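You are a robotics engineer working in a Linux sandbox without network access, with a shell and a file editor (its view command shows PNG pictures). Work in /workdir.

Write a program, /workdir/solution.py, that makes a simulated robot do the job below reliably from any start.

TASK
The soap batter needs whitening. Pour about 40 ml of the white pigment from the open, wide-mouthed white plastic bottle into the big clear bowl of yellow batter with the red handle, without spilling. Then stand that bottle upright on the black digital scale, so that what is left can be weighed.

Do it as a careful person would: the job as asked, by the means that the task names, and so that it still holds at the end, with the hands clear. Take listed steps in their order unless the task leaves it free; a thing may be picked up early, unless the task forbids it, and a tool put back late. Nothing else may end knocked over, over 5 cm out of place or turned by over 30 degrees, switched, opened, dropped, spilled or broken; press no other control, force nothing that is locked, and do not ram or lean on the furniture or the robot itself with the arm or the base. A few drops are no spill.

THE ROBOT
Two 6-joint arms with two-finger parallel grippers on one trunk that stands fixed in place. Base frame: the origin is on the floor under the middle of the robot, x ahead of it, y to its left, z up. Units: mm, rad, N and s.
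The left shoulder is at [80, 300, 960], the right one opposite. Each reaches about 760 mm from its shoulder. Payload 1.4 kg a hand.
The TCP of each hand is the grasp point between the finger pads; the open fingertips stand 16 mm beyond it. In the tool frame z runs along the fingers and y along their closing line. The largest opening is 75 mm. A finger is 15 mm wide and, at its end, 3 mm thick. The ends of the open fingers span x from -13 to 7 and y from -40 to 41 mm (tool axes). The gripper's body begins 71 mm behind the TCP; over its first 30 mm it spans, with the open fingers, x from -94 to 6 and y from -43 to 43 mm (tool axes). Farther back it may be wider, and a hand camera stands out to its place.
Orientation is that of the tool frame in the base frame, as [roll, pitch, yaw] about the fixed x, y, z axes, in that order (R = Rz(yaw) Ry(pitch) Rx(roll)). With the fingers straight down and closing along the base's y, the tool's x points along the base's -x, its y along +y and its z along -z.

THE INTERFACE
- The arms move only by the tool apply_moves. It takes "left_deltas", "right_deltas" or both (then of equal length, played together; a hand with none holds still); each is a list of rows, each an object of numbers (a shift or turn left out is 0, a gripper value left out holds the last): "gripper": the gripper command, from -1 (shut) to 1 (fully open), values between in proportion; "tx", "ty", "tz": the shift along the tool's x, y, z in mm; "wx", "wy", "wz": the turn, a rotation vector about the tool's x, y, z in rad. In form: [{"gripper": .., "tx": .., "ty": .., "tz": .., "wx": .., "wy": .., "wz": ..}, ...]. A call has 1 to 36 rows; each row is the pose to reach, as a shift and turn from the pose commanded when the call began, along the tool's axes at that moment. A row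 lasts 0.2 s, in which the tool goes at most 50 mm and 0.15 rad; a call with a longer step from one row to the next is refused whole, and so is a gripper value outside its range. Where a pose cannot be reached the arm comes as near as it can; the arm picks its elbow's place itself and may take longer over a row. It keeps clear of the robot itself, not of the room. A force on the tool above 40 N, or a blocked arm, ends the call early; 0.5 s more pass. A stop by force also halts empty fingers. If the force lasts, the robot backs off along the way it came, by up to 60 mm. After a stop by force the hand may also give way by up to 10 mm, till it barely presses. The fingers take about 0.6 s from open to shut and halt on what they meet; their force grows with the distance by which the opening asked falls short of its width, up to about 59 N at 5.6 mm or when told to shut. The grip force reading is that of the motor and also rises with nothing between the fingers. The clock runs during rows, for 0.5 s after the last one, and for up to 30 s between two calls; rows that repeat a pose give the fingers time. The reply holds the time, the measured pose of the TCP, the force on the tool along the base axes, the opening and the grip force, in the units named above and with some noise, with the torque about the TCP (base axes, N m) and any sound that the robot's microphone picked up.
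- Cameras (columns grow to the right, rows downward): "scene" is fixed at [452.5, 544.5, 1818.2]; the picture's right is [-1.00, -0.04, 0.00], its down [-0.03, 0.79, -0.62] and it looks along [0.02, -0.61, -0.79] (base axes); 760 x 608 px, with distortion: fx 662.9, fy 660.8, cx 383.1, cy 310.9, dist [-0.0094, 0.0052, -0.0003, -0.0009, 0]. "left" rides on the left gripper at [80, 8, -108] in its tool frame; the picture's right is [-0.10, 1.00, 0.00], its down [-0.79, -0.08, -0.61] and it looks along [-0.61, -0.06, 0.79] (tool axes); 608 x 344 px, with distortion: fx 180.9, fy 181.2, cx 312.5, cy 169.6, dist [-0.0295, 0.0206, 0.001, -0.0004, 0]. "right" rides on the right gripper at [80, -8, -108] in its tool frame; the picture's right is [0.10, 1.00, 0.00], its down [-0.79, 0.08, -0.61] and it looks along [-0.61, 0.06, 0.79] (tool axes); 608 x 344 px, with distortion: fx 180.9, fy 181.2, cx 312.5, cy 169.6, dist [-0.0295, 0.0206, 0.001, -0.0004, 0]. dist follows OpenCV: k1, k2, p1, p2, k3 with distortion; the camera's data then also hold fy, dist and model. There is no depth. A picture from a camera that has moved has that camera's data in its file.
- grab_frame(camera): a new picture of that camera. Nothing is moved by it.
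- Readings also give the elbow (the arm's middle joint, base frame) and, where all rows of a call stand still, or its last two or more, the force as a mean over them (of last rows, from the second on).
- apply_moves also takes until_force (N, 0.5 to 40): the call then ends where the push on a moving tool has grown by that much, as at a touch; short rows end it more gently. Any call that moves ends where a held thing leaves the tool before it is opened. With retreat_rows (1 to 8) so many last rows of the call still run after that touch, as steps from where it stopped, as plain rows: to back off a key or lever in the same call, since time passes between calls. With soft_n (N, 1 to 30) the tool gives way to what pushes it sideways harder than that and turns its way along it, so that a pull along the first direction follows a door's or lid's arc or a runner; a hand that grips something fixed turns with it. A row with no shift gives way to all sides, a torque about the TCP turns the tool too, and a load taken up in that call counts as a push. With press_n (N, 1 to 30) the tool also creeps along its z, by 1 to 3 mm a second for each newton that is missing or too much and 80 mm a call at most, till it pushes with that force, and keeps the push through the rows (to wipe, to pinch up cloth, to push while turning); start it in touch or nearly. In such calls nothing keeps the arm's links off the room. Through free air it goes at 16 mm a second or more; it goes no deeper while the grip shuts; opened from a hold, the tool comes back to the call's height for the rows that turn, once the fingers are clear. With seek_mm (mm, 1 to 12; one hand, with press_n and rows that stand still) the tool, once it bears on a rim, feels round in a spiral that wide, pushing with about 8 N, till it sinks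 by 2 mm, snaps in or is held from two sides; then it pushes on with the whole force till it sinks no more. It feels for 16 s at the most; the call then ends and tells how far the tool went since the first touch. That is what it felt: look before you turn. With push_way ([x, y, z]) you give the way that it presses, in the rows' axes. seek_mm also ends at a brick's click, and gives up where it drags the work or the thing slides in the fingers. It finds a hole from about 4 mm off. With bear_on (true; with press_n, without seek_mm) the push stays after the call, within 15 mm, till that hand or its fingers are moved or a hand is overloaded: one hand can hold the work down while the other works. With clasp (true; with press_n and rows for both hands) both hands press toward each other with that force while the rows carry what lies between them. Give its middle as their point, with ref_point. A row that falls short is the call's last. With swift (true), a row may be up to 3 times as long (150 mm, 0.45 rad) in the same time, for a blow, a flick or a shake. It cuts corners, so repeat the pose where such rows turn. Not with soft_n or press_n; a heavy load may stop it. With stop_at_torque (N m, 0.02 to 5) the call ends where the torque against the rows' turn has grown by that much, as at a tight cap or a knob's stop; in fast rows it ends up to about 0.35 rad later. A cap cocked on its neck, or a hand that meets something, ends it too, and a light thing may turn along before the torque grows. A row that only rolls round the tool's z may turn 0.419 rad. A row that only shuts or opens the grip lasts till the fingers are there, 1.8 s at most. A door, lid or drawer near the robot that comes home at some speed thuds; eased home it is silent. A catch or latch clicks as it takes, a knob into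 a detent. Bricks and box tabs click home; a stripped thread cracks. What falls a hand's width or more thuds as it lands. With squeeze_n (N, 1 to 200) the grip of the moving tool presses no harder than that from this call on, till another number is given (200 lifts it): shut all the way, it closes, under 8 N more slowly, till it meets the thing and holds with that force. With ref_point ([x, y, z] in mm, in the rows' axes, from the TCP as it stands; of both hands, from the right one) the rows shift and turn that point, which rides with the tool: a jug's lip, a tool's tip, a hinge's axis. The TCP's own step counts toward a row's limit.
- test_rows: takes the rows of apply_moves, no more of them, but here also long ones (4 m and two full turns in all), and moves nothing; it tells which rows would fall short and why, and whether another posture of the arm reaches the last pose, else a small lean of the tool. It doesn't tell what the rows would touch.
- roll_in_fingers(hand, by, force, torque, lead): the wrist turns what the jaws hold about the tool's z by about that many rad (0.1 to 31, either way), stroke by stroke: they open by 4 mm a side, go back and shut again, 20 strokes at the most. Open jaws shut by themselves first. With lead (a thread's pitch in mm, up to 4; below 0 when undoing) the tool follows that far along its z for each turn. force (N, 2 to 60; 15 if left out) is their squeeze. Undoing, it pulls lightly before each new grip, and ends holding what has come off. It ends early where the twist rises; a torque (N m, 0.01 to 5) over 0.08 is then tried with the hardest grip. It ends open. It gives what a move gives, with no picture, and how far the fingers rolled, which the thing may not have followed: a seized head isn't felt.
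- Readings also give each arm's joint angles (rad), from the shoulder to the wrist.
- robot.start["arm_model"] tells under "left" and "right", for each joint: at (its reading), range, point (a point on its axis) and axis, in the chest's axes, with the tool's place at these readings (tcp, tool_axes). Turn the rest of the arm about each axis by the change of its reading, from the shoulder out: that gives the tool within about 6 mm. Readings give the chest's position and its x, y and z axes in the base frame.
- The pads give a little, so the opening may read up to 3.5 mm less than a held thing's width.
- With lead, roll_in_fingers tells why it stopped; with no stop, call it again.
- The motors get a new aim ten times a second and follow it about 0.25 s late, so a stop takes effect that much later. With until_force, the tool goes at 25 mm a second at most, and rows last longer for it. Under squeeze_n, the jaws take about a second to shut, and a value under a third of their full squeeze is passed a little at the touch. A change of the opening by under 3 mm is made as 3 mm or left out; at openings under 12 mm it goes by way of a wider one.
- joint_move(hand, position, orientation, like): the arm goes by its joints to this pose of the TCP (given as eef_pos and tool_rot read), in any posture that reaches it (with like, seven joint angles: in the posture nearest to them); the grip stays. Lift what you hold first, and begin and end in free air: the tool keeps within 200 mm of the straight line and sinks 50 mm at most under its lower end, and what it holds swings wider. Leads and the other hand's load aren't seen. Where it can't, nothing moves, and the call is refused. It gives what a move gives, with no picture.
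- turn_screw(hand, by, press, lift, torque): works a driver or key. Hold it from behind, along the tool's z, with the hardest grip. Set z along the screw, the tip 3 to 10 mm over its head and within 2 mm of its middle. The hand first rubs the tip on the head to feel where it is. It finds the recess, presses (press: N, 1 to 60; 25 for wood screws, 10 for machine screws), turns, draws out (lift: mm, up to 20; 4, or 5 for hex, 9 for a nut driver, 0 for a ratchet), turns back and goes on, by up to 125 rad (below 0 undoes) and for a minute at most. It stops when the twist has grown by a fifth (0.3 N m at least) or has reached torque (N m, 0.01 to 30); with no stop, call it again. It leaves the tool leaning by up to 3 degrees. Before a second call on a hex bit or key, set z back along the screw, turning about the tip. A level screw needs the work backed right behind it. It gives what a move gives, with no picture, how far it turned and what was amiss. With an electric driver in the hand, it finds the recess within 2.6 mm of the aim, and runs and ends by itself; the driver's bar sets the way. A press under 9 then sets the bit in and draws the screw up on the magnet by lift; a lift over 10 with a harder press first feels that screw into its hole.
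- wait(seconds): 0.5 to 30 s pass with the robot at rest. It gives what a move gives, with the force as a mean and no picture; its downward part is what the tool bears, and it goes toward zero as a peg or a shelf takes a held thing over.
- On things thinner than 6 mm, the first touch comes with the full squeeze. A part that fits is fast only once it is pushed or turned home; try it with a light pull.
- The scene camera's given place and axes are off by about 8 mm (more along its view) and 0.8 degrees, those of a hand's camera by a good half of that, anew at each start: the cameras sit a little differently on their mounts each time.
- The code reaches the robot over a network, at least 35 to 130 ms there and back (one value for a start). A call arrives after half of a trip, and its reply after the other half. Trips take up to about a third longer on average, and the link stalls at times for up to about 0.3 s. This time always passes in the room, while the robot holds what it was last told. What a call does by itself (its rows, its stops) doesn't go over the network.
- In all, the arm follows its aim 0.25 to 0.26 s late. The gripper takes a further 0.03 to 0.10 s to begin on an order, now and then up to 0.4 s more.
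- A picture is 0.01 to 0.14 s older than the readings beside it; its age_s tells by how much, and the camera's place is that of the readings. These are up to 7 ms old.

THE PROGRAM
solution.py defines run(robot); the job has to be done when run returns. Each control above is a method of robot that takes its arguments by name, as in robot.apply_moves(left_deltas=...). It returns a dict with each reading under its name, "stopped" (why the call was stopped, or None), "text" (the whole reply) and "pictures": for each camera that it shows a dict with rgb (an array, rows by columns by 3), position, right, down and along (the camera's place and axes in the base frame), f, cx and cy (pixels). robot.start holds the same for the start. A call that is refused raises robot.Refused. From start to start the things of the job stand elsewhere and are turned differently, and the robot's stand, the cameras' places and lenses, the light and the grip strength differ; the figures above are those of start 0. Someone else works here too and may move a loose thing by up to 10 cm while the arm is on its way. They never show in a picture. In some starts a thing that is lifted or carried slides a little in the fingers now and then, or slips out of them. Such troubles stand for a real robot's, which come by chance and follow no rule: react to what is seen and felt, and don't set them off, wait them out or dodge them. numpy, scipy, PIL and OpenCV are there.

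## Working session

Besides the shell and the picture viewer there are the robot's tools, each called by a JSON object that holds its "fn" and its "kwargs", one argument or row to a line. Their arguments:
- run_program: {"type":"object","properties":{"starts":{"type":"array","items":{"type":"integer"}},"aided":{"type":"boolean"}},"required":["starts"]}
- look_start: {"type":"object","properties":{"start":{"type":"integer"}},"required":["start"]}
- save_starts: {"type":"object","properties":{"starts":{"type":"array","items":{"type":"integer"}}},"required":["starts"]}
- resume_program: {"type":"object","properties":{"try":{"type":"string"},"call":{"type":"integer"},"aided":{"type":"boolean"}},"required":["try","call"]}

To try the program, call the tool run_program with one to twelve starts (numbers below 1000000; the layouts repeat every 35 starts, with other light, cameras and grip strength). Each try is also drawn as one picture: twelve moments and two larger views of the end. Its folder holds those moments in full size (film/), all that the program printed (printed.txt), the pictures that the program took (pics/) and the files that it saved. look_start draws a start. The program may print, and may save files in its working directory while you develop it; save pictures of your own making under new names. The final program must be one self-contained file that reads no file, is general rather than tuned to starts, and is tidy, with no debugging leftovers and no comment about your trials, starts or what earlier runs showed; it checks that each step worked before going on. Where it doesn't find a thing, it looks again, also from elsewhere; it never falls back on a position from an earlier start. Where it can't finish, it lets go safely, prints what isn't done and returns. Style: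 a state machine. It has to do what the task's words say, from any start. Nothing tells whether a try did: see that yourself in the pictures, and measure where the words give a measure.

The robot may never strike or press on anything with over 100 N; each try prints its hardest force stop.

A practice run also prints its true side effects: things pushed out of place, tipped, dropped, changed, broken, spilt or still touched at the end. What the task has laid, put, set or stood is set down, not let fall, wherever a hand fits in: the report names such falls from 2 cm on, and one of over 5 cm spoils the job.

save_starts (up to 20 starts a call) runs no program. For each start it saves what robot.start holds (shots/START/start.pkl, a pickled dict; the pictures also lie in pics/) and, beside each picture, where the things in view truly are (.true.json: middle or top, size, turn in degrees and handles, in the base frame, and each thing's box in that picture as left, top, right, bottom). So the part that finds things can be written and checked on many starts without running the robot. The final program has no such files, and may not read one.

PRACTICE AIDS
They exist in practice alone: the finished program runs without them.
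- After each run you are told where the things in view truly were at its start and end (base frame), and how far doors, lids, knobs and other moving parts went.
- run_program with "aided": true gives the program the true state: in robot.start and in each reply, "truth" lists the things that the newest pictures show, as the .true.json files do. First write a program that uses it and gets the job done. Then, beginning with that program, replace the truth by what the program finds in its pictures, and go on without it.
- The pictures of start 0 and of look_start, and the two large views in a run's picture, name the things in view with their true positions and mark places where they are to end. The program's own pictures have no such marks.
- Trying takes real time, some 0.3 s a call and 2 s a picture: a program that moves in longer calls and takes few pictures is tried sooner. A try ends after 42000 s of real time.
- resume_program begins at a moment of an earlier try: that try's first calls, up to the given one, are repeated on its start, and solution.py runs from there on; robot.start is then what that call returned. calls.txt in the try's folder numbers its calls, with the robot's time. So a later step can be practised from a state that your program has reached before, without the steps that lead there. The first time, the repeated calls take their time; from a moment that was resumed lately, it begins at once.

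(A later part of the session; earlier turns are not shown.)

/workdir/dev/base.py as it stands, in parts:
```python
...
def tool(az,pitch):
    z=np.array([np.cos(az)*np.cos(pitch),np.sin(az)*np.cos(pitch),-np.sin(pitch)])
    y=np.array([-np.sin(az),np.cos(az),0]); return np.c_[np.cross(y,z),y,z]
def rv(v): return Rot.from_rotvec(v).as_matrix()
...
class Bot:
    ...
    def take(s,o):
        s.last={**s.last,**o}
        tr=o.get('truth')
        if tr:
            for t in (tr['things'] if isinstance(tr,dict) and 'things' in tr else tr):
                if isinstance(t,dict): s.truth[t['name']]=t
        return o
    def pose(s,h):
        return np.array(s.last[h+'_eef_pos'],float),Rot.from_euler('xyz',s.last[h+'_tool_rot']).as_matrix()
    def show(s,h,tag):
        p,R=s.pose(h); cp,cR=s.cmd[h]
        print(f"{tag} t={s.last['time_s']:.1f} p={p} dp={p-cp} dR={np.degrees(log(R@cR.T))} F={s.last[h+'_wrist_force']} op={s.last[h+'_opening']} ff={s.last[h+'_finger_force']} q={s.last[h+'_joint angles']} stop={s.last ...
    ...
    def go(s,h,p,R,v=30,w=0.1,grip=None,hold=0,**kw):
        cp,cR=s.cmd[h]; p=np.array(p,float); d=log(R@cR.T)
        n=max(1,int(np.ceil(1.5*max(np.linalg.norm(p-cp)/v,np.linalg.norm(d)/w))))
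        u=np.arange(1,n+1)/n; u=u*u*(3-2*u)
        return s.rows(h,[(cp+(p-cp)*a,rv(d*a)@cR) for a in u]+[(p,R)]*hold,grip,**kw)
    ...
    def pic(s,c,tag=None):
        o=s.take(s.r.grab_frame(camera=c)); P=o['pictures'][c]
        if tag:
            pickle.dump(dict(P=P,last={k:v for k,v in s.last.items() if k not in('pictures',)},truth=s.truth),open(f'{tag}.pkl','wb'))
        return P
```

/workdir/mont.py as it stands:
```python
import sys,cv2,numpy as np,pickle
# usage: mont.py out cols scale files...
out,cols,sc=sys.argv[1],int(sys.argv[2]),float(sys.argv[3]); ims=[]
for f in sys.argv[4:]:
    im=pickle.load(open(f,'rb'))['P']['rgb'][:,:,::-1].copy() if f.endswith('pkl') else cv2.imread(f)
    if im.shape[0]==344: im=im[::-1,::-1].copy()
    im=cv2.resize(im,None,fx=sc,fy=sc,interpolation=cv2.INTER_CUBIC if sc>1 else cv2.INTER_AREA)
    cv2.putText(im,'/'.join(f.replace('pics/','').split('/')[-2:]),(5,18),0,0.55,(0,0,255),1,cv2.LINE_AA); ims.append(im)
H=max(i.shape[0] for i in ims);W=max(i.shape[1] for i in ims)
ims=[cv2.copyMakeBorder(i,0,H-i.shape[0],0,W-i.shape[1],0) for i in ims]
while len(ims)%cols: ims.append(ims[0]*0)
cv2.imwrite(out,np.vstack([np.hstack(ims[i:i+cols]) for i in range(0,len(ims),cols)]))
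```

View /workdir/pics/m.png

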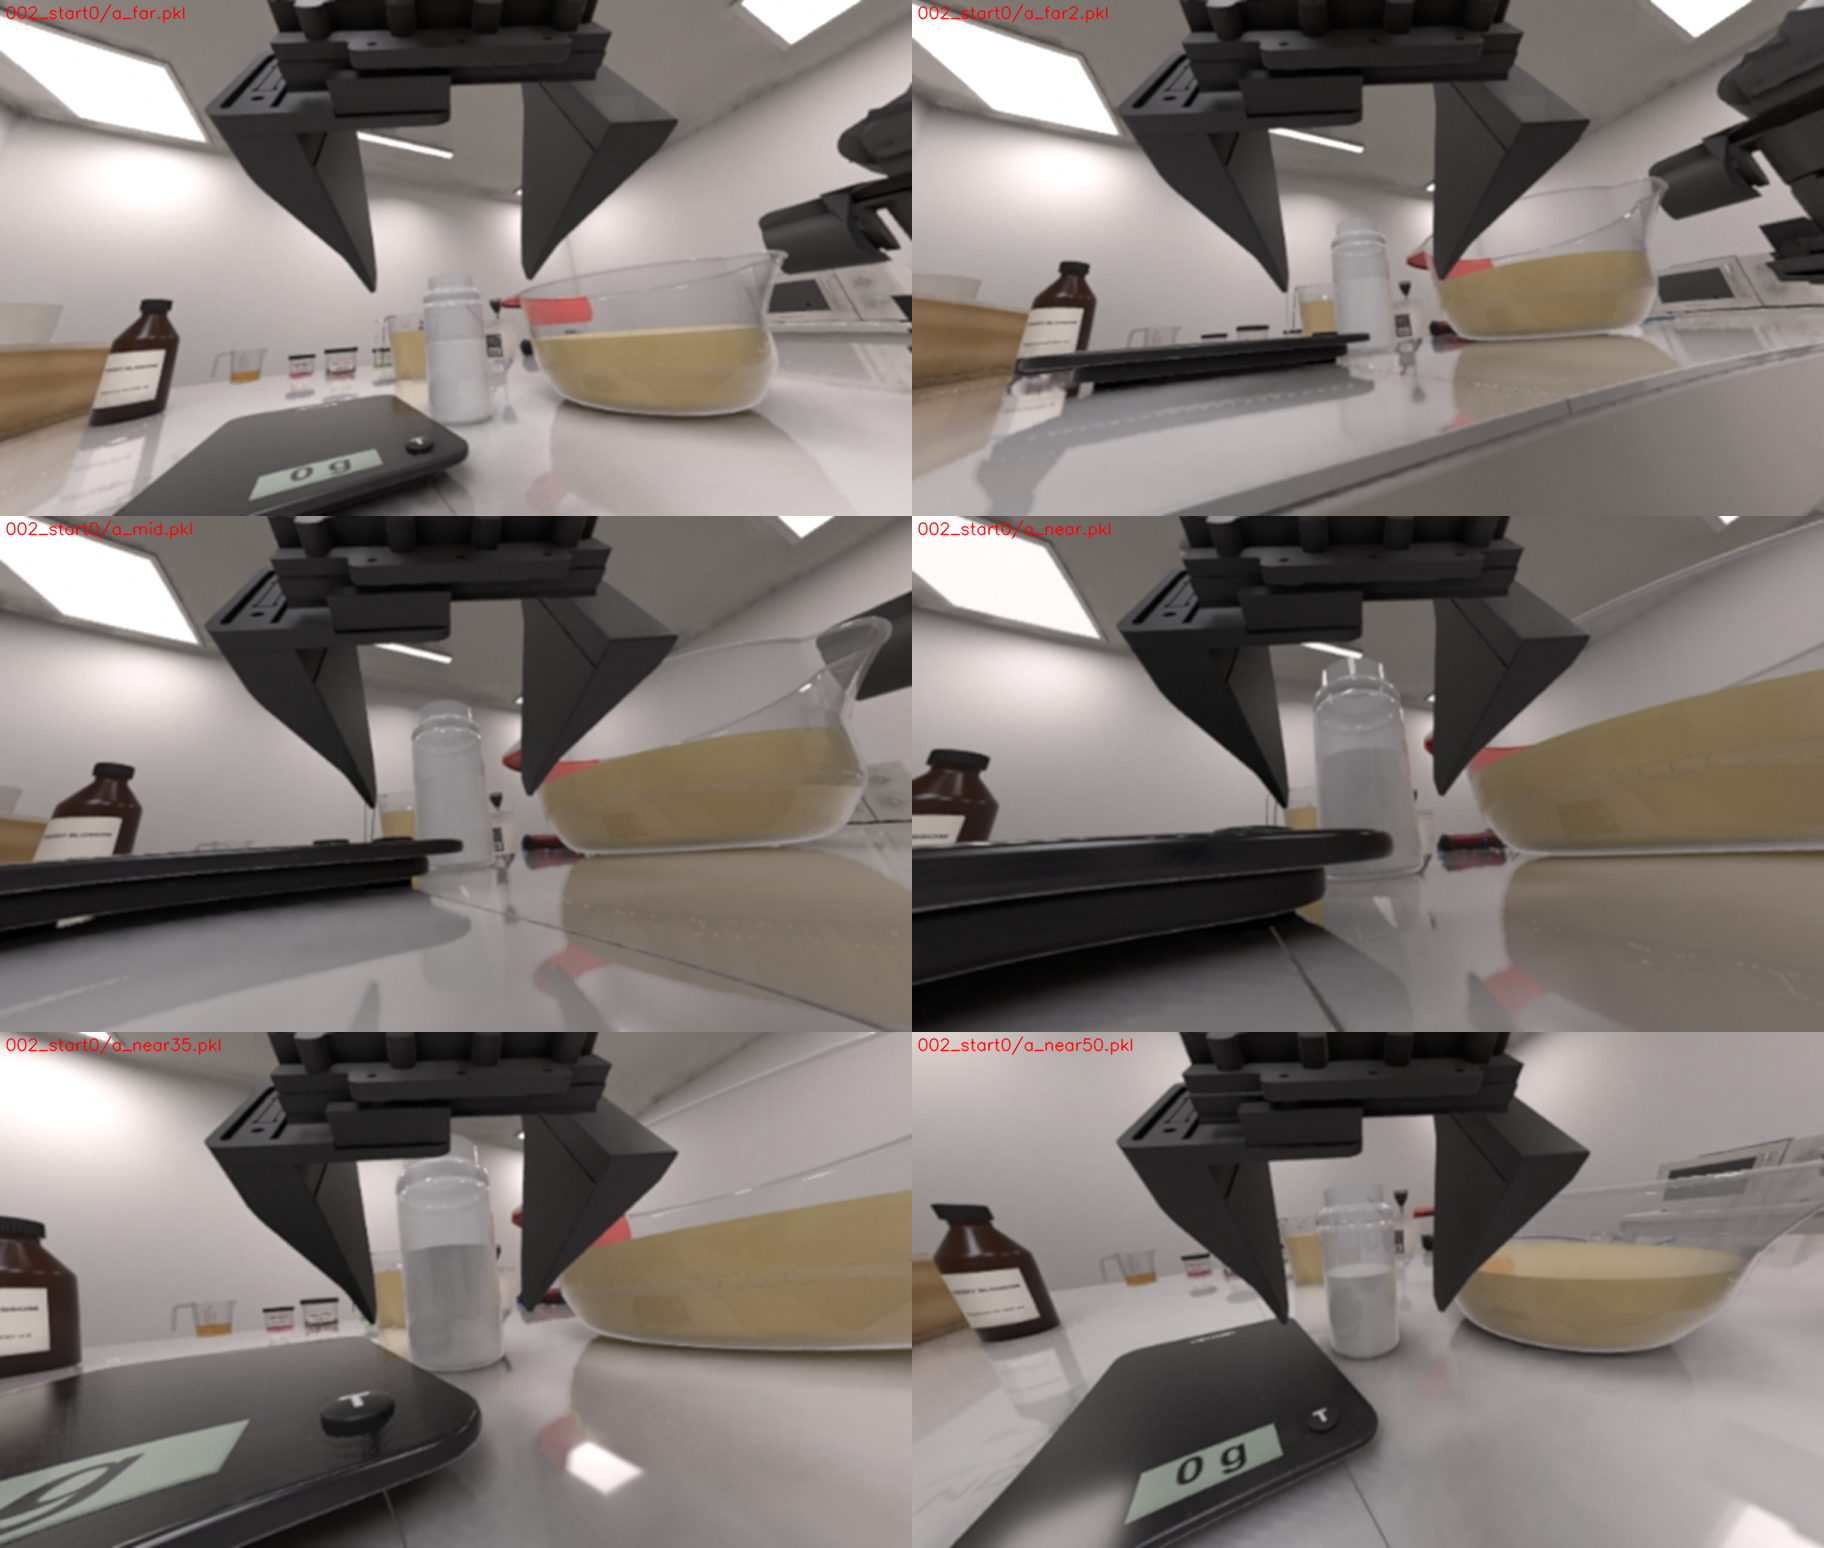

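```bash
cd /workdir; cat > dump2.py <<'E'
import pickle,glob,numpy as np
from scipy.spatial.transform import Rotation as Rot
np.set_printoptions(precision=2,suppress=True,linewidth=200)
for d in sorted(glob.glob('shots/*'),key=lambda s:int(s.split('/')[1])):
    s=pickle.load(open(d+'/start.pkl','rb'))
    o=d.split('/')[1]+' '
    for h in ('left','right'):
        P=s['pictures'][h]; R=Rot.from_euler('xyz',s[h+'_tool_rot']).as_matrix()
        o+=f"{R.T@(P['position']-s[h+'_eef_pos'])} {R.T@P['along']} {R.T@P['right']} f{P['f']} {P['rgb'].shape[:2]} | "
    print(o, s['pictures']['scene']['rgb'].shape[:2])
E
python3 dump2.py; python3 mont.py pics/m.png 4 0.75 shots/{1,2,3,4,5,6,7,8,9,10,11,12,13,14,15,16}/pics/000_left.png
```

```text
0 [  80.35    7.26 -108.46] [-0.61 -0.06  0.79] [-0.1  1.   0. ] f180.9 (344, 608) | [  79.93   -7.5  -108.04] [-0.61  0.06  0.79] [0.1 1.  0. ] f180.9 (344, 608) |  (608, 760)
1 [  80.12    6.76 -108.37] [-0.61 -0.06  0.79] [-0.1  1.   0. ] f180.9 (344, 608) | [  80.6    -7.38 -107.92] [-0.61  0.06  0.79] [0.1 1.  0. ] f180.9 (344, 608) |  (608, 760)
2 [  78.8     8.51 -108.67] [-0.61 -0.06  0.79] [-0.1  1.  -0. ] f180.9 (344, 608) | [  79.36   -8.21 -107.97] [-0.61  0.06  0.79] [0.1 1.  0. ] f180.9 (344, 608) |  (608, 760)
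3 [  80.45    7.1  -108.27] [-0.61 -0.06  0.79] [-0.1  1.   0. ] f180.9 (344, 608) | [  79.73   -7.62 -108.11] [-0.61  0.06  0.79] [ 0.1  1.  -0. ] f180.9 (344, 608) |  (608, 760)
4 [  78.55    8.46 -108.58] [-0.61 -0.06  0.79] [-0.1  1.  -0. ] f180.9 (344, 608) | [  79.56   -8.6  -107.9 ] [-0.61  0.06  0.79] [ 0.1  1.  -0. ] f180.9 (344, 608) |  (608, 760)
5 [  79.11    6.94 -108.66] [-0.61 -0.06  0.79] [-0.1  1.  -0. ] f180.9 (344, 608) | [  80.34   -8.14 -107.91] [-0.61  0.06  0.79] [ 0.1  1.  -0. ] f180.9 (344, 608) |  (608, 760)
6 [  80.4     6.68 -108.73] [-0.61 -0.06  0.79] [-0.1  1.  -0. ] f180.9 (344, 608) | [  80.67   -7.16 -108.2 ] [-0.61  0.06  0.79] [0.1 1.  0. ] f180.9 (344, 608) |  (608, 760)
7 [  80.6     7.12 -108.5 ] [-0.61 -0.06  0.79] [-0.1  1.  -0. ] f180.9 (344, 608) | [  80.39   -7.48 -108.09] [-0.61  0.06  0.79] [ 0.1  1.  -0. ] f180.9 (344, 608) |  (608, 760)
8 [  78.84    7.52 -108.6 ] [-0.61 -0.06  0.79] [-0.1  1.   0. ] f180.9 (344, 608) | [  79.84   -8.5  -108.07] [-0.61  0.06  0.79] [0.1 1.  0. ] f180.9 (344, 608) |  (608, 760)
9 [  79.36    7.06 -108.67] [-0.61 -0.06  0.79] [-0.1  1.  -0. ] f180.9 (344, 608) | [  80.36   -8.11 -107.97] [-0.61  0.06  0.79] [0.1 1.  0. ] f180.9 (344, 608) |  (608, 760)
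10 [  80.85    8.02 -108.28] [-0.61 -0.06  0.79] [-0.1  1.  -0. ] f180.9 (344, 608) | [  79.66   -7.26 -107.84] [-0.61  0.06  0.79] [ 0.1  1.  -0. ] f180.9 (344, 608) |  (608, 760)
11 [  80.21    8.74 -108.38] [-0.61 -0.06  0.79] [-0.1  1.   0. ] f180.9 (344, 608) | [  79.58   -7.81 -107.74] [-0.61  0.06  0.79] [0.1 1.  0. ] f180.9 (344, 608) |  (608, 760)
12 [  79.      8.17 -108.44] [-0.61 -0.06  0.79] [-0.1  1.   0. ] f180.9 (344, 608) | [  79.57   -8.59 -108.16] [-0.61  0.06  0.79] [ 0.1  1.  -0. ] f180.9 (344, 608) |  (608, 760)
13 [  79.05    8.51 -108.51] [-0.61 -0.06  0.79] [-0.1  1.  -0. ] f180.9 (344, 608) | [  79.32   -8.1  -107.89] [-0.61  0.06  0.79] [ 0.1  1.  -0. ] f180.9 (344, 608) |  (608, 760)
14 [  79.62    6.81 -108.8 ] [-0.61 -0.06  0.79] [-0.1  1.   0. ] f180.9 (344, 608) | [  80.6    -7.84 -108.04] [-0.61  0.06  0.79] [0.1 1.  0. ] f180.9 (344, 608) |  (608, 760)
15 [  80.29    6.55 -108.79] [-0.61 -0.06  0.79] [-0.1  1.   0. ] f180.9 (344, 608) | [  80.47   -7.36 -107.78] [-0.61  0.06  0.79] [0.1 1.  0. ] f180.9 (344, 608) |  (608, 760)
16 [  80.2     8.83 -108.79] [-0.61 -0.06  0.79] [-0.1  1.   0. ] f180.9 (344, 608) | [  79.32   -7.35 -107.95] [-0.61  0.06  0.79] [0.1 1.  0. ] f180.9 (344, 608) |  (608, 760)
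17 [  78.91    7.48 -108.59] [-0.61 -0.06  0.79] [-0.1  1.   0. ] f180.9 (344, 608) | [  79.67   -8.63 -108.01] [-0.61  0.06  0.79] [ 0.1  1.  -0. ] f180.9 (344, 608) |  (608, 760)
18 [  80.92    8.93 -108.78] [-0.61 -0.06  0.79] [-0.1  1.  -0. ] f180.9 (344, 608) | [  79.59   -7.12 -107.86] [-0.61  0.06  0.79] [ 0.1  1.  -0. ] f180.9 (344, 608) |  (608, 760)
19 [  78.48    7.45 -108.48] [-0.61 -0.06  0.79] [-0.1  1.  -0. ] f180.9 (344, 608) | [  80.06   -8.3  -107.5 ] [-0.61  0.06  0.79] [ 0.1  1.  -0. ] f180.9 (344, 608) |  (608, 760)
```

View /workdir/pics/m.png

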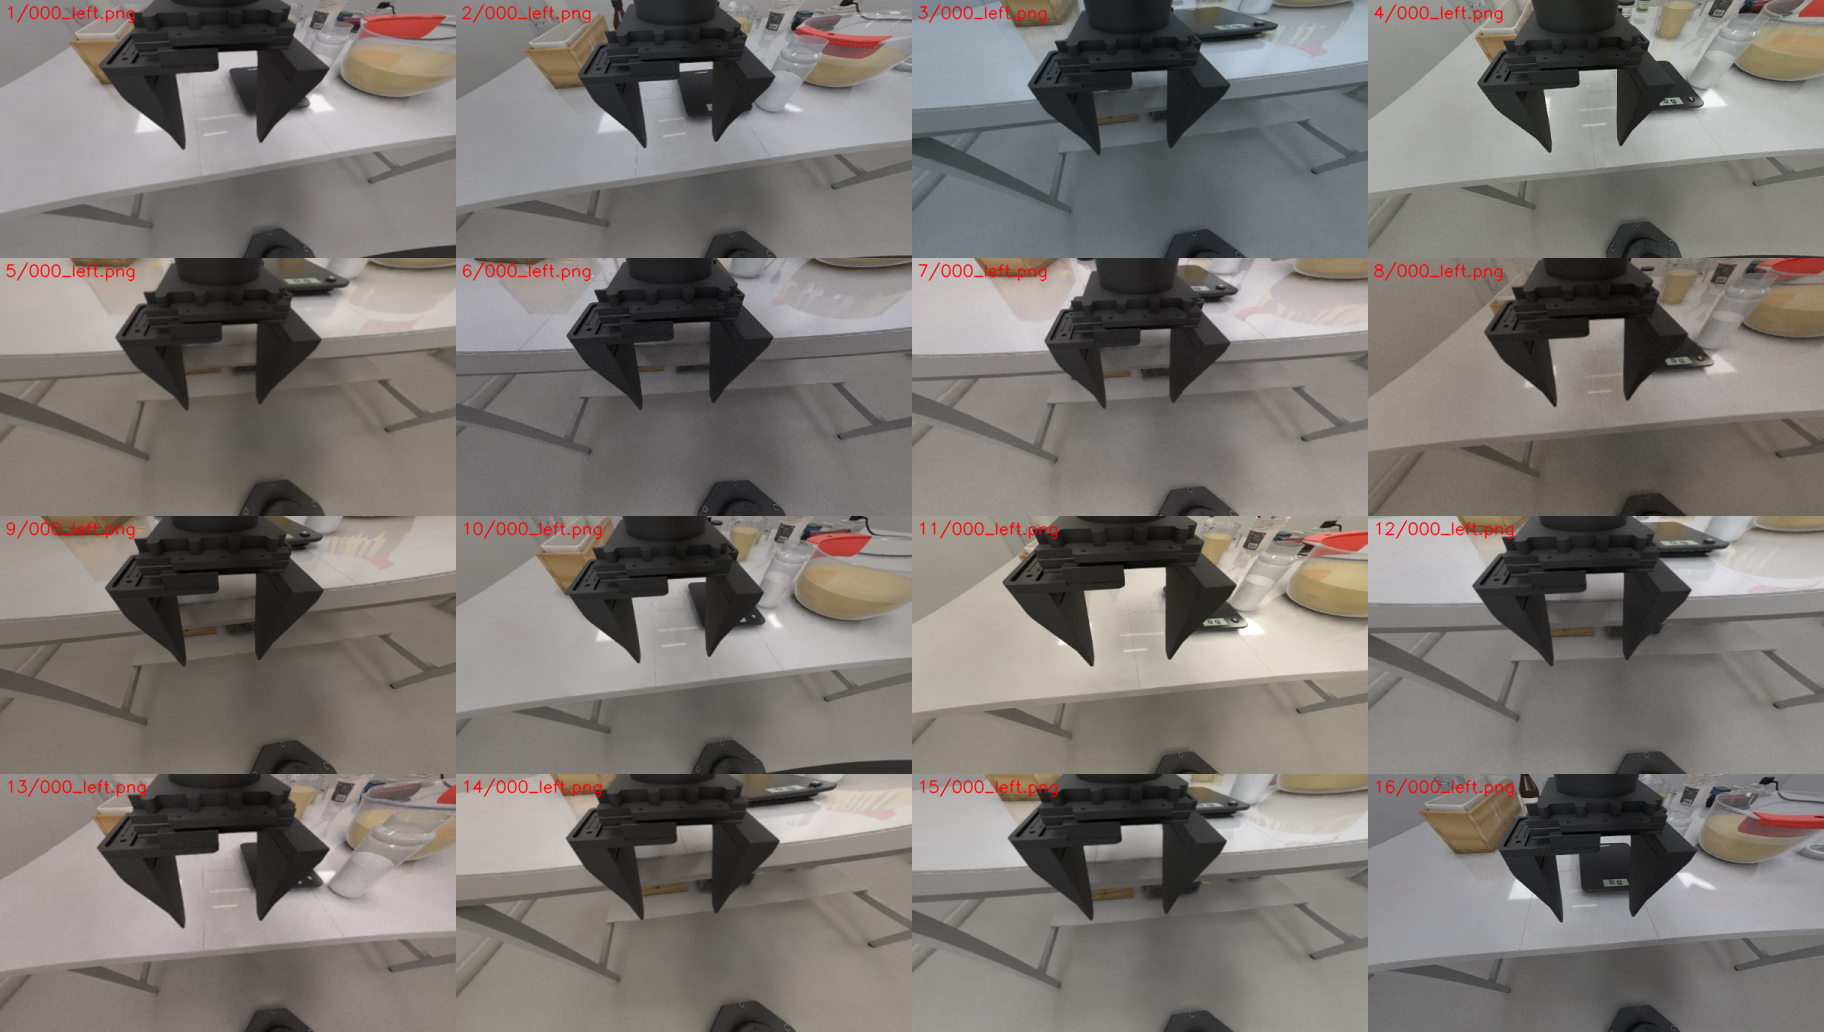

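```bash
cd /workdir; cat > dev/e2.py <<'E'
def run(robot):
    b=Bot(robot); h='left'
    B=np.array(b.truth['titanium dioxide bottle']['centre'])
    S=np.array(b.truth['digital scale pan']['top'])
    def azof(P): return np.arctan2(P[1]-300,P[0]-60)
    az=azof(B); d=np.array([np.cos(az),np.sin(az),0])
    p,R=b.pose(h)
    o=b.go(h,p+[0,0,130],R); b.show(h,'up')
    PIT=np.radians(25)
    Rg=tool(az,PIT)
    G=np.array([B[0],B[1],1003.])
    b.go(h,G-200*d+[0,0,60],Rg); b.show(h,'far')
    b.go(h,G-100*d,Rg); b.show(h,'mid'); b.pic(h,'b0')
    b.go(h,G-55*d,Rg); b.show(h,'near'); b.pic(h,'b1')
    b.go(h,G-25*d,Rg,v=8); b.show(h,'near'); b.pic(h,'b2')
    b.go(h,G+3*d,Rg,v=8); b.show(h,'at'); b.pic(h,'b3')
    b.go(h,G+3*d,Rg,grip=-1,hold=5,squeeze_n=25); b.show(h,'shut'); b.pic(h,'b4')
    b.go(h,G+[0,0,60],Rg,v=15); b.show(h,'lift'); b.pic(h,'b5')
    Rs=tool(azof(S),PIT); GS=np.array([S[0],S[1],1021.])
    b.go(h,GS+[0,0,45],Rs,v=20); b.show(h,'over'); b.pic(h,'b6')
    b.go(h,GS+[0,0,0],Rs,v=5); b.show(h,'down')
    b.go(h,GS+[0,0,0],Rs,grip=1,hold=5); b.show(h,'open'); b.pic(h,'b7'); b.pic('scene','b7s')
    print(b.truth['titanium dioxide bottle'])
    b.go(h,GS+[0,0,0],Rs,grip=-1,hold=5,squeeze_n=25); b.show(h,'shut')
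    b.go(h,GS+[0,0,140],Rs,v=20); b.show(h,'lift'); b.pic(h,'b8')
    print(b.truth['titanium dioxide bottle'])
E
cat dev/base.py dev/e2.py > solution.py
```

```text
(no output)
```

{"fn": "run_program", "kwargs": {
  "starts": [0],
  "aided": true
}}

```text
start 0: the program ran to its end; ended at 31 s after 23 calls; force stops 0; side effects: white bottle is still touched; picture: runs/003_start0/film.png
truly, at the start (base frame, mm): titanium dioxide bottle middle [618.0, 43.0, 975.0], turned 89.0 degrees; batter bowl middle [556.0, -149.0, 965.0], turned -174.0 degrees; digital scale pan top [618.0, 180.0, 918.0], turned -90.0 degrees; digital scale tare button middle [514.0, 125.0, 919.0], slid to -0.0 (shut 0.0, open 2.0); digital scale middle [600.0, 180.0, 909.0], turned -90.0 degrees; nozzle cap middle [600.0, -450.0, 926.0], turned -90.0 degrees
truly, at the end (base frame, mm): titanium dioxide bottle middle [610.0, 177.0, 1109.0], turned 100.0 degrees; batter bowl middle [556.0, -149.0, 965.0], turned -174.0 degrees; digital scale pan top [618.0, 180.0, 918.0], turned -90.0 degrees; digital scale middle [600.0, 180.0, 909.0], turned -90.0 degrees; digital scale tare button middle [514.0, 125.0, 919.0], slid to -0.0 (shut 0.0, open 2.0); nozzle cap middle [600.0, -450.0, 926.0], turned -90.0 degrees; large measuring jug middle [951.0, -9.0, 967.0], turned -66.0 degrees; fragrance bottle cap middle [948.0, 438.0, 1069.0], turned -90.0 degrees
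truly, parts that move: digital scale tare button slides from 0 (shut) to 2 (open) mm: -0 at the start, -0 to -0 on the way, -0 at the end
1.9] op=74.9 ff=0.1 q=[-0.003, 0.073, 0.0, 1.623, 1.447, 1.578, -0.005] stop=None
far t=6.3 p=[ 435.1  126.2 1064.6] dp=[-1.24 -0.47  1.6 ] dR=[-0.24  0.2   0.26] F=[-0.5, -0.5, 1.5] op=74.9 ff=0.0 q=[0.435, -0.22, 0.0, 2.075, 0.154, 1.576, 0.009] stop=None
mid t=8.1 p=[ 523.2   86.7 1001.4] dp=[-3.97  1.87 -1.6 ] dR=[0.17 0.46 0.26] F=[-7.2, 2.1, -1.1] op=74.9 ff=0.0 q=[0.433, 0.194, 0.0, 1.916, -0.096, 1.574, 0.002] stop=None
near t=9.3 p=[ 565.5   66.5 1007.3] dp=[-2.54  0.49  4.3 ] dR=[-0.33 -0.64  0.15] F=[-5.7, 2.1, -1.4] op=74.9 ff=0.1 q=[0.433, 0.353, 0.0, 1.703, -0.061, 1.574, 0.002] stop=None
near t=11.2 p=[ 593.9   54.3 1007. ] dp=[-1.39  0.84  4.  ] dR=[-0.29 -0.53  0.15] F=[-5.1, 2.6, -0.6] op=74.9 ff=0.1 q=[0.431, 0.471, 0.0, 1.536, -0.01, 1.574, 0.002] stop=None
at t=13.0 p=[ 619.    42.3 1008.4] dp=[-1.72  0.56  5.4 ] dR=[-0.33 -0.64  0.15] F=[-6.8, 2.7, -1.5] op=74.9 ff=0.1 q=[0.433, 0.581, 0.0, 1.363, 0.052, 1.574, 0.002] stop=None
shut t=15.2 p=[ 619.    42.1 1008.6] dp=[-1.72  0.36  5.6 ] dR=[-0.13 -0.48  0.25] F=[-6.0, 3.3, 0.1] op=65.2 ff=22.1 q=[0.433, 0.583, 0.0, 1.356, 0.059, 1.574, 0.0] stop=None
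lift t=17.2 p=[ 609.6   47.3 1035.2] dp=[ -8.4   4.3 -27.8] dR=[2.13 4.41 0.24] F=[-11.2, 4.8, -7.5] op=65.2 ff=22.5 q=[0.431, 0.588, 0.0, 1.168, 0.337, 1.574, 0.0] stop=None
over t=20.0 p=[ 610.2  178.6 1029. ] dp=[ -7.8  -1.4 -37. ] dR=[ 1.35  6.13 -0.24] F=[6.2, -1.0, -1.9] op=65.2 ff=22.0 q=[0.216, 0.426, 0.0, 1.421, 0.271, 1.571, 0.0] stop=None
down t=23.5 p=[ 619.9  176.6 1025.4] dp=[ 1.9 -3.4  4.4] dR=[-0.12 -0.47 -0.3 ] F=[3.2, -2.2, 2.9] op=65.2 ff=22.7 q=[0.216, 0.403, 0.0, 1.559, 0.037, 1.571, 0.0] stop=None
open t=25.4 p=[ 619.1  177.2 1023. ] dp=[ 1.1 -2.8  2. ] dR=[-0.15 -0.29 -0.35] F=[2.5, -1.6, 0.8] op=74.9 ff=0.2 q=[0.215, 0.403, 0.0, 1.567, 0.033, 1.567, 0.0] stop=None
{'name': 'titanium dioxide bottle', 'centre': [618.0, 174.0, 993.0], 'size': [69.0, 69.0, 150.0], 'yaw': 100.0, 'tilt': 0, 'foot_top_z': [918.0, 1068.0]}
shut t=27.9 p=[ 617.9  177.4 1018.7] dp=[-0.1 -2.6 -2.3] dR=[-0.11  0.11 -0.39] F=[0.0, -0.6, 0.5] op=65.2 ff=22.4 q=[0.215, 0.401, 0.0, 1.58, 0.028, 1.567, 0.002] stop=None
lift t=30.6 p=[ 611.6  179.5 1134.5] dp=[ -6.4  -0.5 -26.5] dR=[ 0.91  4.93 -0.39] F=[-10.6, 3.3, -10.6] op=65.2 ff=22.3 q=[0.215, 0.503, 0.0, 0.894, 0.696, 1.567, 0.0] stop=None
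{'name': 'titanium dioxide bottle', 'centre': [610.0, 177.0, 1109.0], 'size': [69.0, 69.0, 150.0], 'yaw': 100.0, 'tilt': 5, 'foot_top_z': [1030.0, 1187.0]}
```

```bash
cd /workdir; python3 mont.py pics/m.png 2 1.5 runs/003_start0/b{1,2,3,4,5,6,7,8}.pkl
```

```text
(no output)
```

View /workdir/pics/m.png

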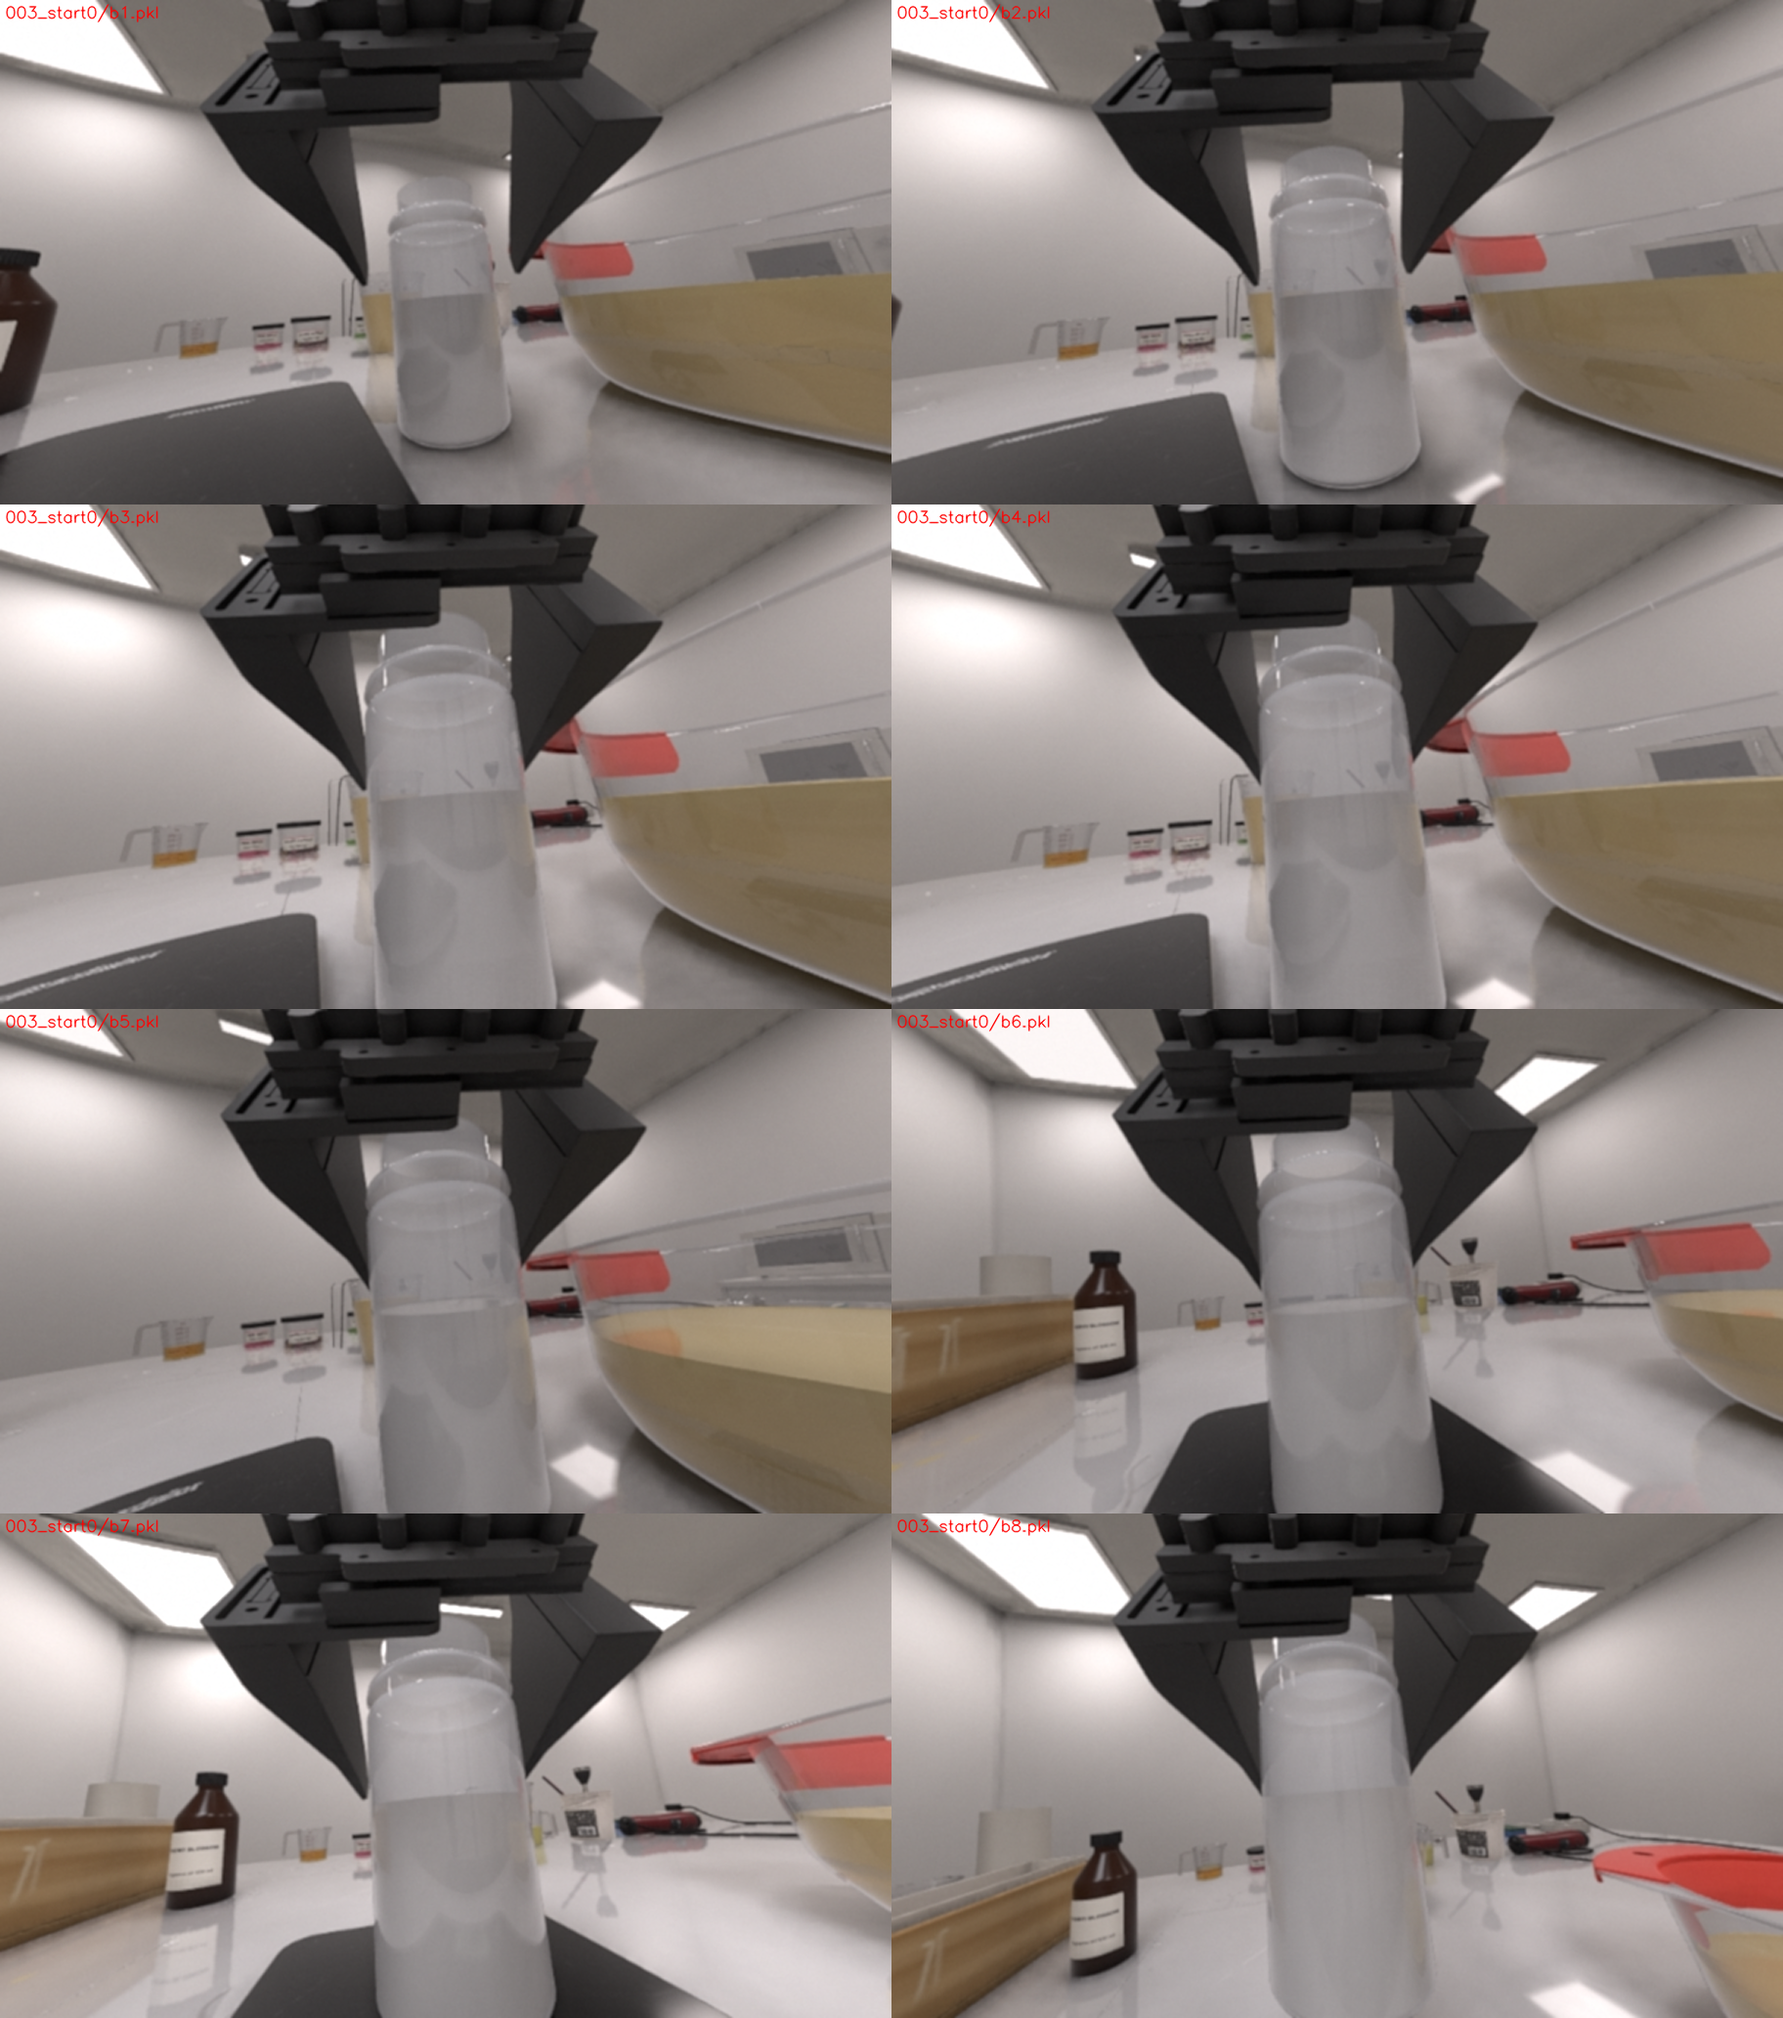

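```bash
cd /workdir; cat >> dev/base.py <<'E'
def settle(b,h,p,R,n=2,v=15,w=0.05):
    for i in range(n):
        mp,mR=b.pose(h); cp,cR=b.cmd[h]
        b.go(h,cp+(p-mp),R@mR.T@cR,v=v,w=w)
def goto(b,h,p,R,n=1,v=20,w=0.08):
    settle(b,h,np.array(p,float),R,1,v,w); settle(b,h,np.array(p,float),R,n)
E
cat > dev/e3.py <<'E'
def run(robot):
    b=Bot(robot); h='left'
    def azof(P): return np.arctan2(P[1]-300,P[0]-60)
    PIT=np.radians(25)
    S=np.array([618,180,918.]); b.cmd[h]=(S+[0,0,243],tool(azof(S),PIT))
    b.cmd['right']=b.pose('right')
    C=np.array([545,-150,0.])
    T=np.array([560,-70,1150.])
    az=azof(T)
    R0=tool(az,PIT); d=np.array([np.cos(az),np.sin(az),0]); side=np.array([np.sin(az),-np.cos(az),0])
    goto(b,h,S+[0,0,240],tool(azof(S),PIT)); b.show(h,'up')
    lip=np.array([545,-130,1130.])
    def pose(t):
        Rt=rv(d*np.radians(t)); return lip-Rt@(np.array([0,0,55.])+25*side),Rt@R0
    p,R=pose(0); p=p+[0,0,75]
    goto(b,h,p,R); b.show(h,'over'); b.pic(h,'c0')
    p,R=pose(30); goto(b,h,p+[0,0,40],R); b.show(h,'30');b.pic(h,'c30')
    p,R=pose(50); goto(b,h,p+[0,0,10],R); b.show(h,'50');b.pic(h,'c50')
    for t in (58,61,64,67,70,73):
        p,R=pose(t); goto(b,h,p,R,n=0,w=0.02); b.show(h,str(t));b.pic(h,f'c{t}'); print(b.truth['titanium dioxide bottle'],b.last['text'].count('sound'))
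        b.pic('scene',f's{t}')
        b.take(robot.wait(seconds=3)); b.pic(h,f'c{t}w')
    p,R=pose(50); goto(b,h,p+[0,0,10],R); b.show(h,'50');b.pic(h,'d50')
    p,R=pose(0); goto(b,h,p+[0,0,75],R); b.show(h,'over'); b.pic(h,'d0'); b.pic('scene','sd0')
    goto(b,h,S+[0,0,240],tool(azof(S),PIT)); b.show(h,'up')
    goto(b,h,S+[0,0,125],tool(azof(S),PIT)); b.show(h,'low')
    cp,cR=b.cmd[h]
    b.go(h,cp-[0,0,45],rv(np.array([-np.sin(azof(S)),np.cos(azof(S)),0])*0.08)@cR,v=5); b.show(h,'down')
    b.go(h,*b.cmd[h],grip=1,hold=5); b.show(h,'open'); b.pic(h,'d7'); b.pic('scene','d7s')
E
cat dev/base.py dev/e3.py > solution.py; python3 -c "
import pickle,cv2
im=pickle.load(open('runs/003_start0/b7s.pkl','rb'))['P']['rgb'][:,:,::-1]
cv2.imwrite('pics/m.png',cv2.resize(im[350:600,180:480],None,fx=3,fy=3,interpolation=cv2.INTER_CUBIC))"
```

```text
(no output)
```

View /workdir/pics/m.png

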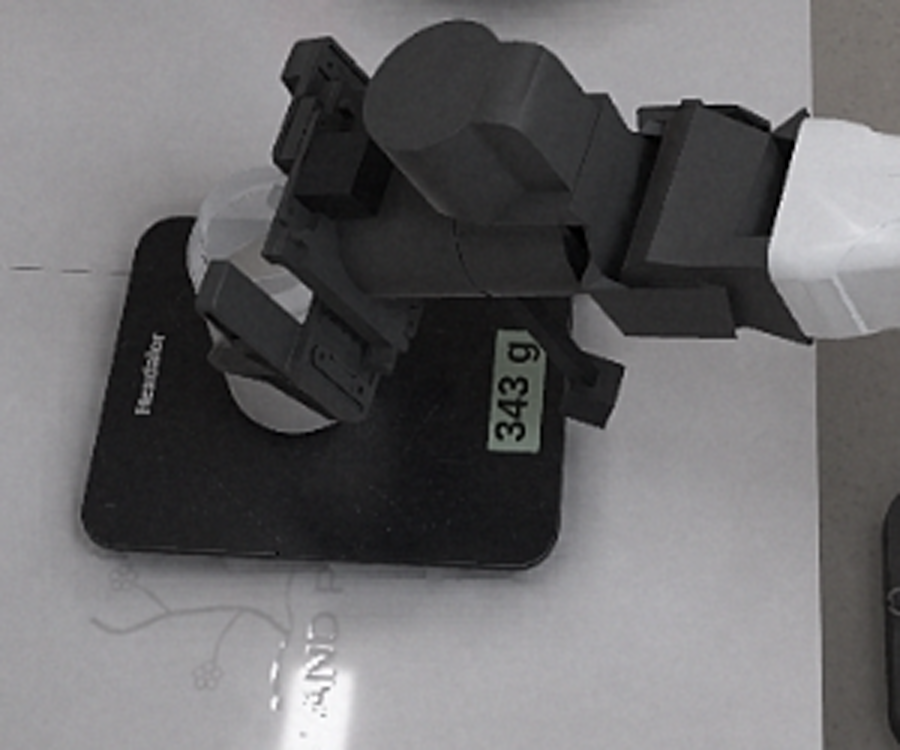

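{"fn": "resume_program", "kwargs": {
  "try": "003_start0",
  "call": 23,
  "aided": true
}}

```text
start 0: the program ran to its end; ended at 110 s after 62 calls; force stops 0; side effects: white bottle tipped; batter bowl is still touched; picture: runs/004_start0/film.png
truly, at the start (base frame, mm): titanium dioxide bottle middle [618.0, 43.0, 975.0], turned 89.0 degrees; batter bowl middle [556.0, -149.0, 965.0], turned -174.0 degrees; digital scale pan top [618.0, 180.0, 918.0], turned -90.0 degrees; digital scale tare button middle [514.0, 125.0, 919.0], slid to -0.0 (shut 0.0, open 2.0); digital scale middle [600.0, 180.0, 909.0], turned -90.0 degrees; nozzle cap middle [600.0, -450.0, 926.0], turned -90.0 degrees
truly, at the end (base frame, mm): titanium dioxide bottle middle [532.0, -162.0, 971.0], turned 116.0 degrees; batter bowl middle [566.0, -164.0, 965.0], turned -166.0 degrees; digital scale pan top [618.0, 180.0, 918.0], turned -90.0 degrees; digital scale tare button middle [514.0, 125.0, 919.0], slid to -0.0 (shut 0.0, open 2.0); nozzle cap middle [600.0, -450.0, 926.0], turned -90.0 degrees; digital scale middle [600.0, 180.0, 909.0], turned -90.0 degrees; large measuring jug middle [951.0, -9.0, 967.0], turned -66.0 degrees
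truly, parts that move: digital scale tare button slides from 0 (shut) to 2 (open) mm: -0 at the start, -0 to -0 on the way, -0 at the end
q=[0.73, 0.92, 0.0, 0.304, 0.826, 1.953, -0.742] stop=None
{'name': 'titanium dioxide bottle', 'centre': [584.0, -29.0, 1105.0], 'size': [69.0, 69.0, 150.0], 'yaw': 65.0, 'tilt': 47, 'foot_top_z': [1026.0, 1183.0]} 0
50 t=95.6 p=[ 590.1  -71.8 1104.7] dp=[-44.36 612.13  91.72] dR=[-6.39 33.84 24.47] F=[1.7, -1.8, -3.8] op=64.4 ff=21.7 q=[0.777, 1.035, 0.0, 0.255, 0.724, 2.058, -0.803] stop=None
over t=98.3 p=[ 589.7  -71.7 1113.8] dp=[ 16.19 687.43  18.32] dR=[82.76 -4.96 -7.69] F=[3.0, -1.1, -4.3] op=64.4 ff=21.6 q=[0.778, 1.028, 0.0, 0.248, 0.7, 2.084, -0.744] stop=None
up t=100.8 p=[ 587.9  -75.3 1120.4] dp=[-44.01 178.83 -57.78] dR=[-159.98    5.47   69.62] F=[2.0, -0.9, -5.0] op=64.4 ff=22.4 q=[0.785, 1.026, 0.0, 0.243, 0.686, 2.091, -0.721] stop=None
STOP time_s: 106.0
left_eef_pos: [567.9, -148.6, 1106.3]
left_tool_rot: [1.571, 1.003, 1.525]
left_wrist_force: [-0.9, -0.7, -2.6]
left_moment: [-0.13, -0.11, 0.09]
left_opening: 64.4
left_finger_force: 22.4
left_joint angles: [0.939, 1.236, 0.0, 0.183, 0.15, 2.464, -0.567]
left_elbow: [219.1, 82.9, 1047.1]
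left hand out of reach, approached as far as the arm can: row 16 (row 16: the arm is stretched; short by 8.0 mm and 0.017 rad)
right_eef_pos: [306.7, -297.8, 884.6]
right_tool_rot: [3.136, 0.005, -3.133]
right_wrist_force: [0.0, 0.3, -0.5]
right_moment: [-0.02, -0.01, -0.02]
right_opening: 74.9
right_finger_force: 0.0
right_joint angles: [0.005, 0.138, 0.0, 2.065, 0.934, 1.566, -0.003]
right_elbow: [116.1, -300.0, 1221.1]
left joints allow a turn about the tool's z of: [0.0, -0.175]
chest position: [0.1, -0.0, 959.9]
chest axes: [[1.0, -0.0001, -0.0001], [0.0001, 1.0, 0.0], [0.0001, 0.0, 1.0]]
stops so far: 1
stopped in row 17 (left hand): the arm was blocked (hand on something outside); the commanded pose is now the measured one
low t=106.0 p=[ 567.9 -148.6 1106.3] dp=[-124.61 -405.97   83.52] dR=[-81.63 -10.06  58.94] F=[-0.9, -0.7, -2.6] op=64.4 ff=22.4 q=[0.939, 1.236, 0.0, 0.183, 0.15, 2.464, -0.567] stop=stopped in row 17 (left hand): the arm was blocked (hand on something outside); the commanded pose is now the measured one
down t=107.4 p=[ 571.3 -155.7 1088.1] dp=[-121.21 -413.07  110.32] dR=[-80.44 -11.85  62.15] F=[-0.6, 2.1, -4.8] op=64.4 ff=21.4 q=[0.935, 1.271, 0.0, 0.164, 0.161, 2.44, -0.532] stop=None
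open t=109.3 p=[ 571.1 -154.  1095.8] dp=[-121.41 -411.37  118.02] dR=[-81.69 -12.5   62.13] F=[-0.4, 0.8, -1.4] op=74.9 ff=0.0 q=[0.937, 1.253, 0.0, 0.188, 0.127, 2.45, -0.539] stop=None
```

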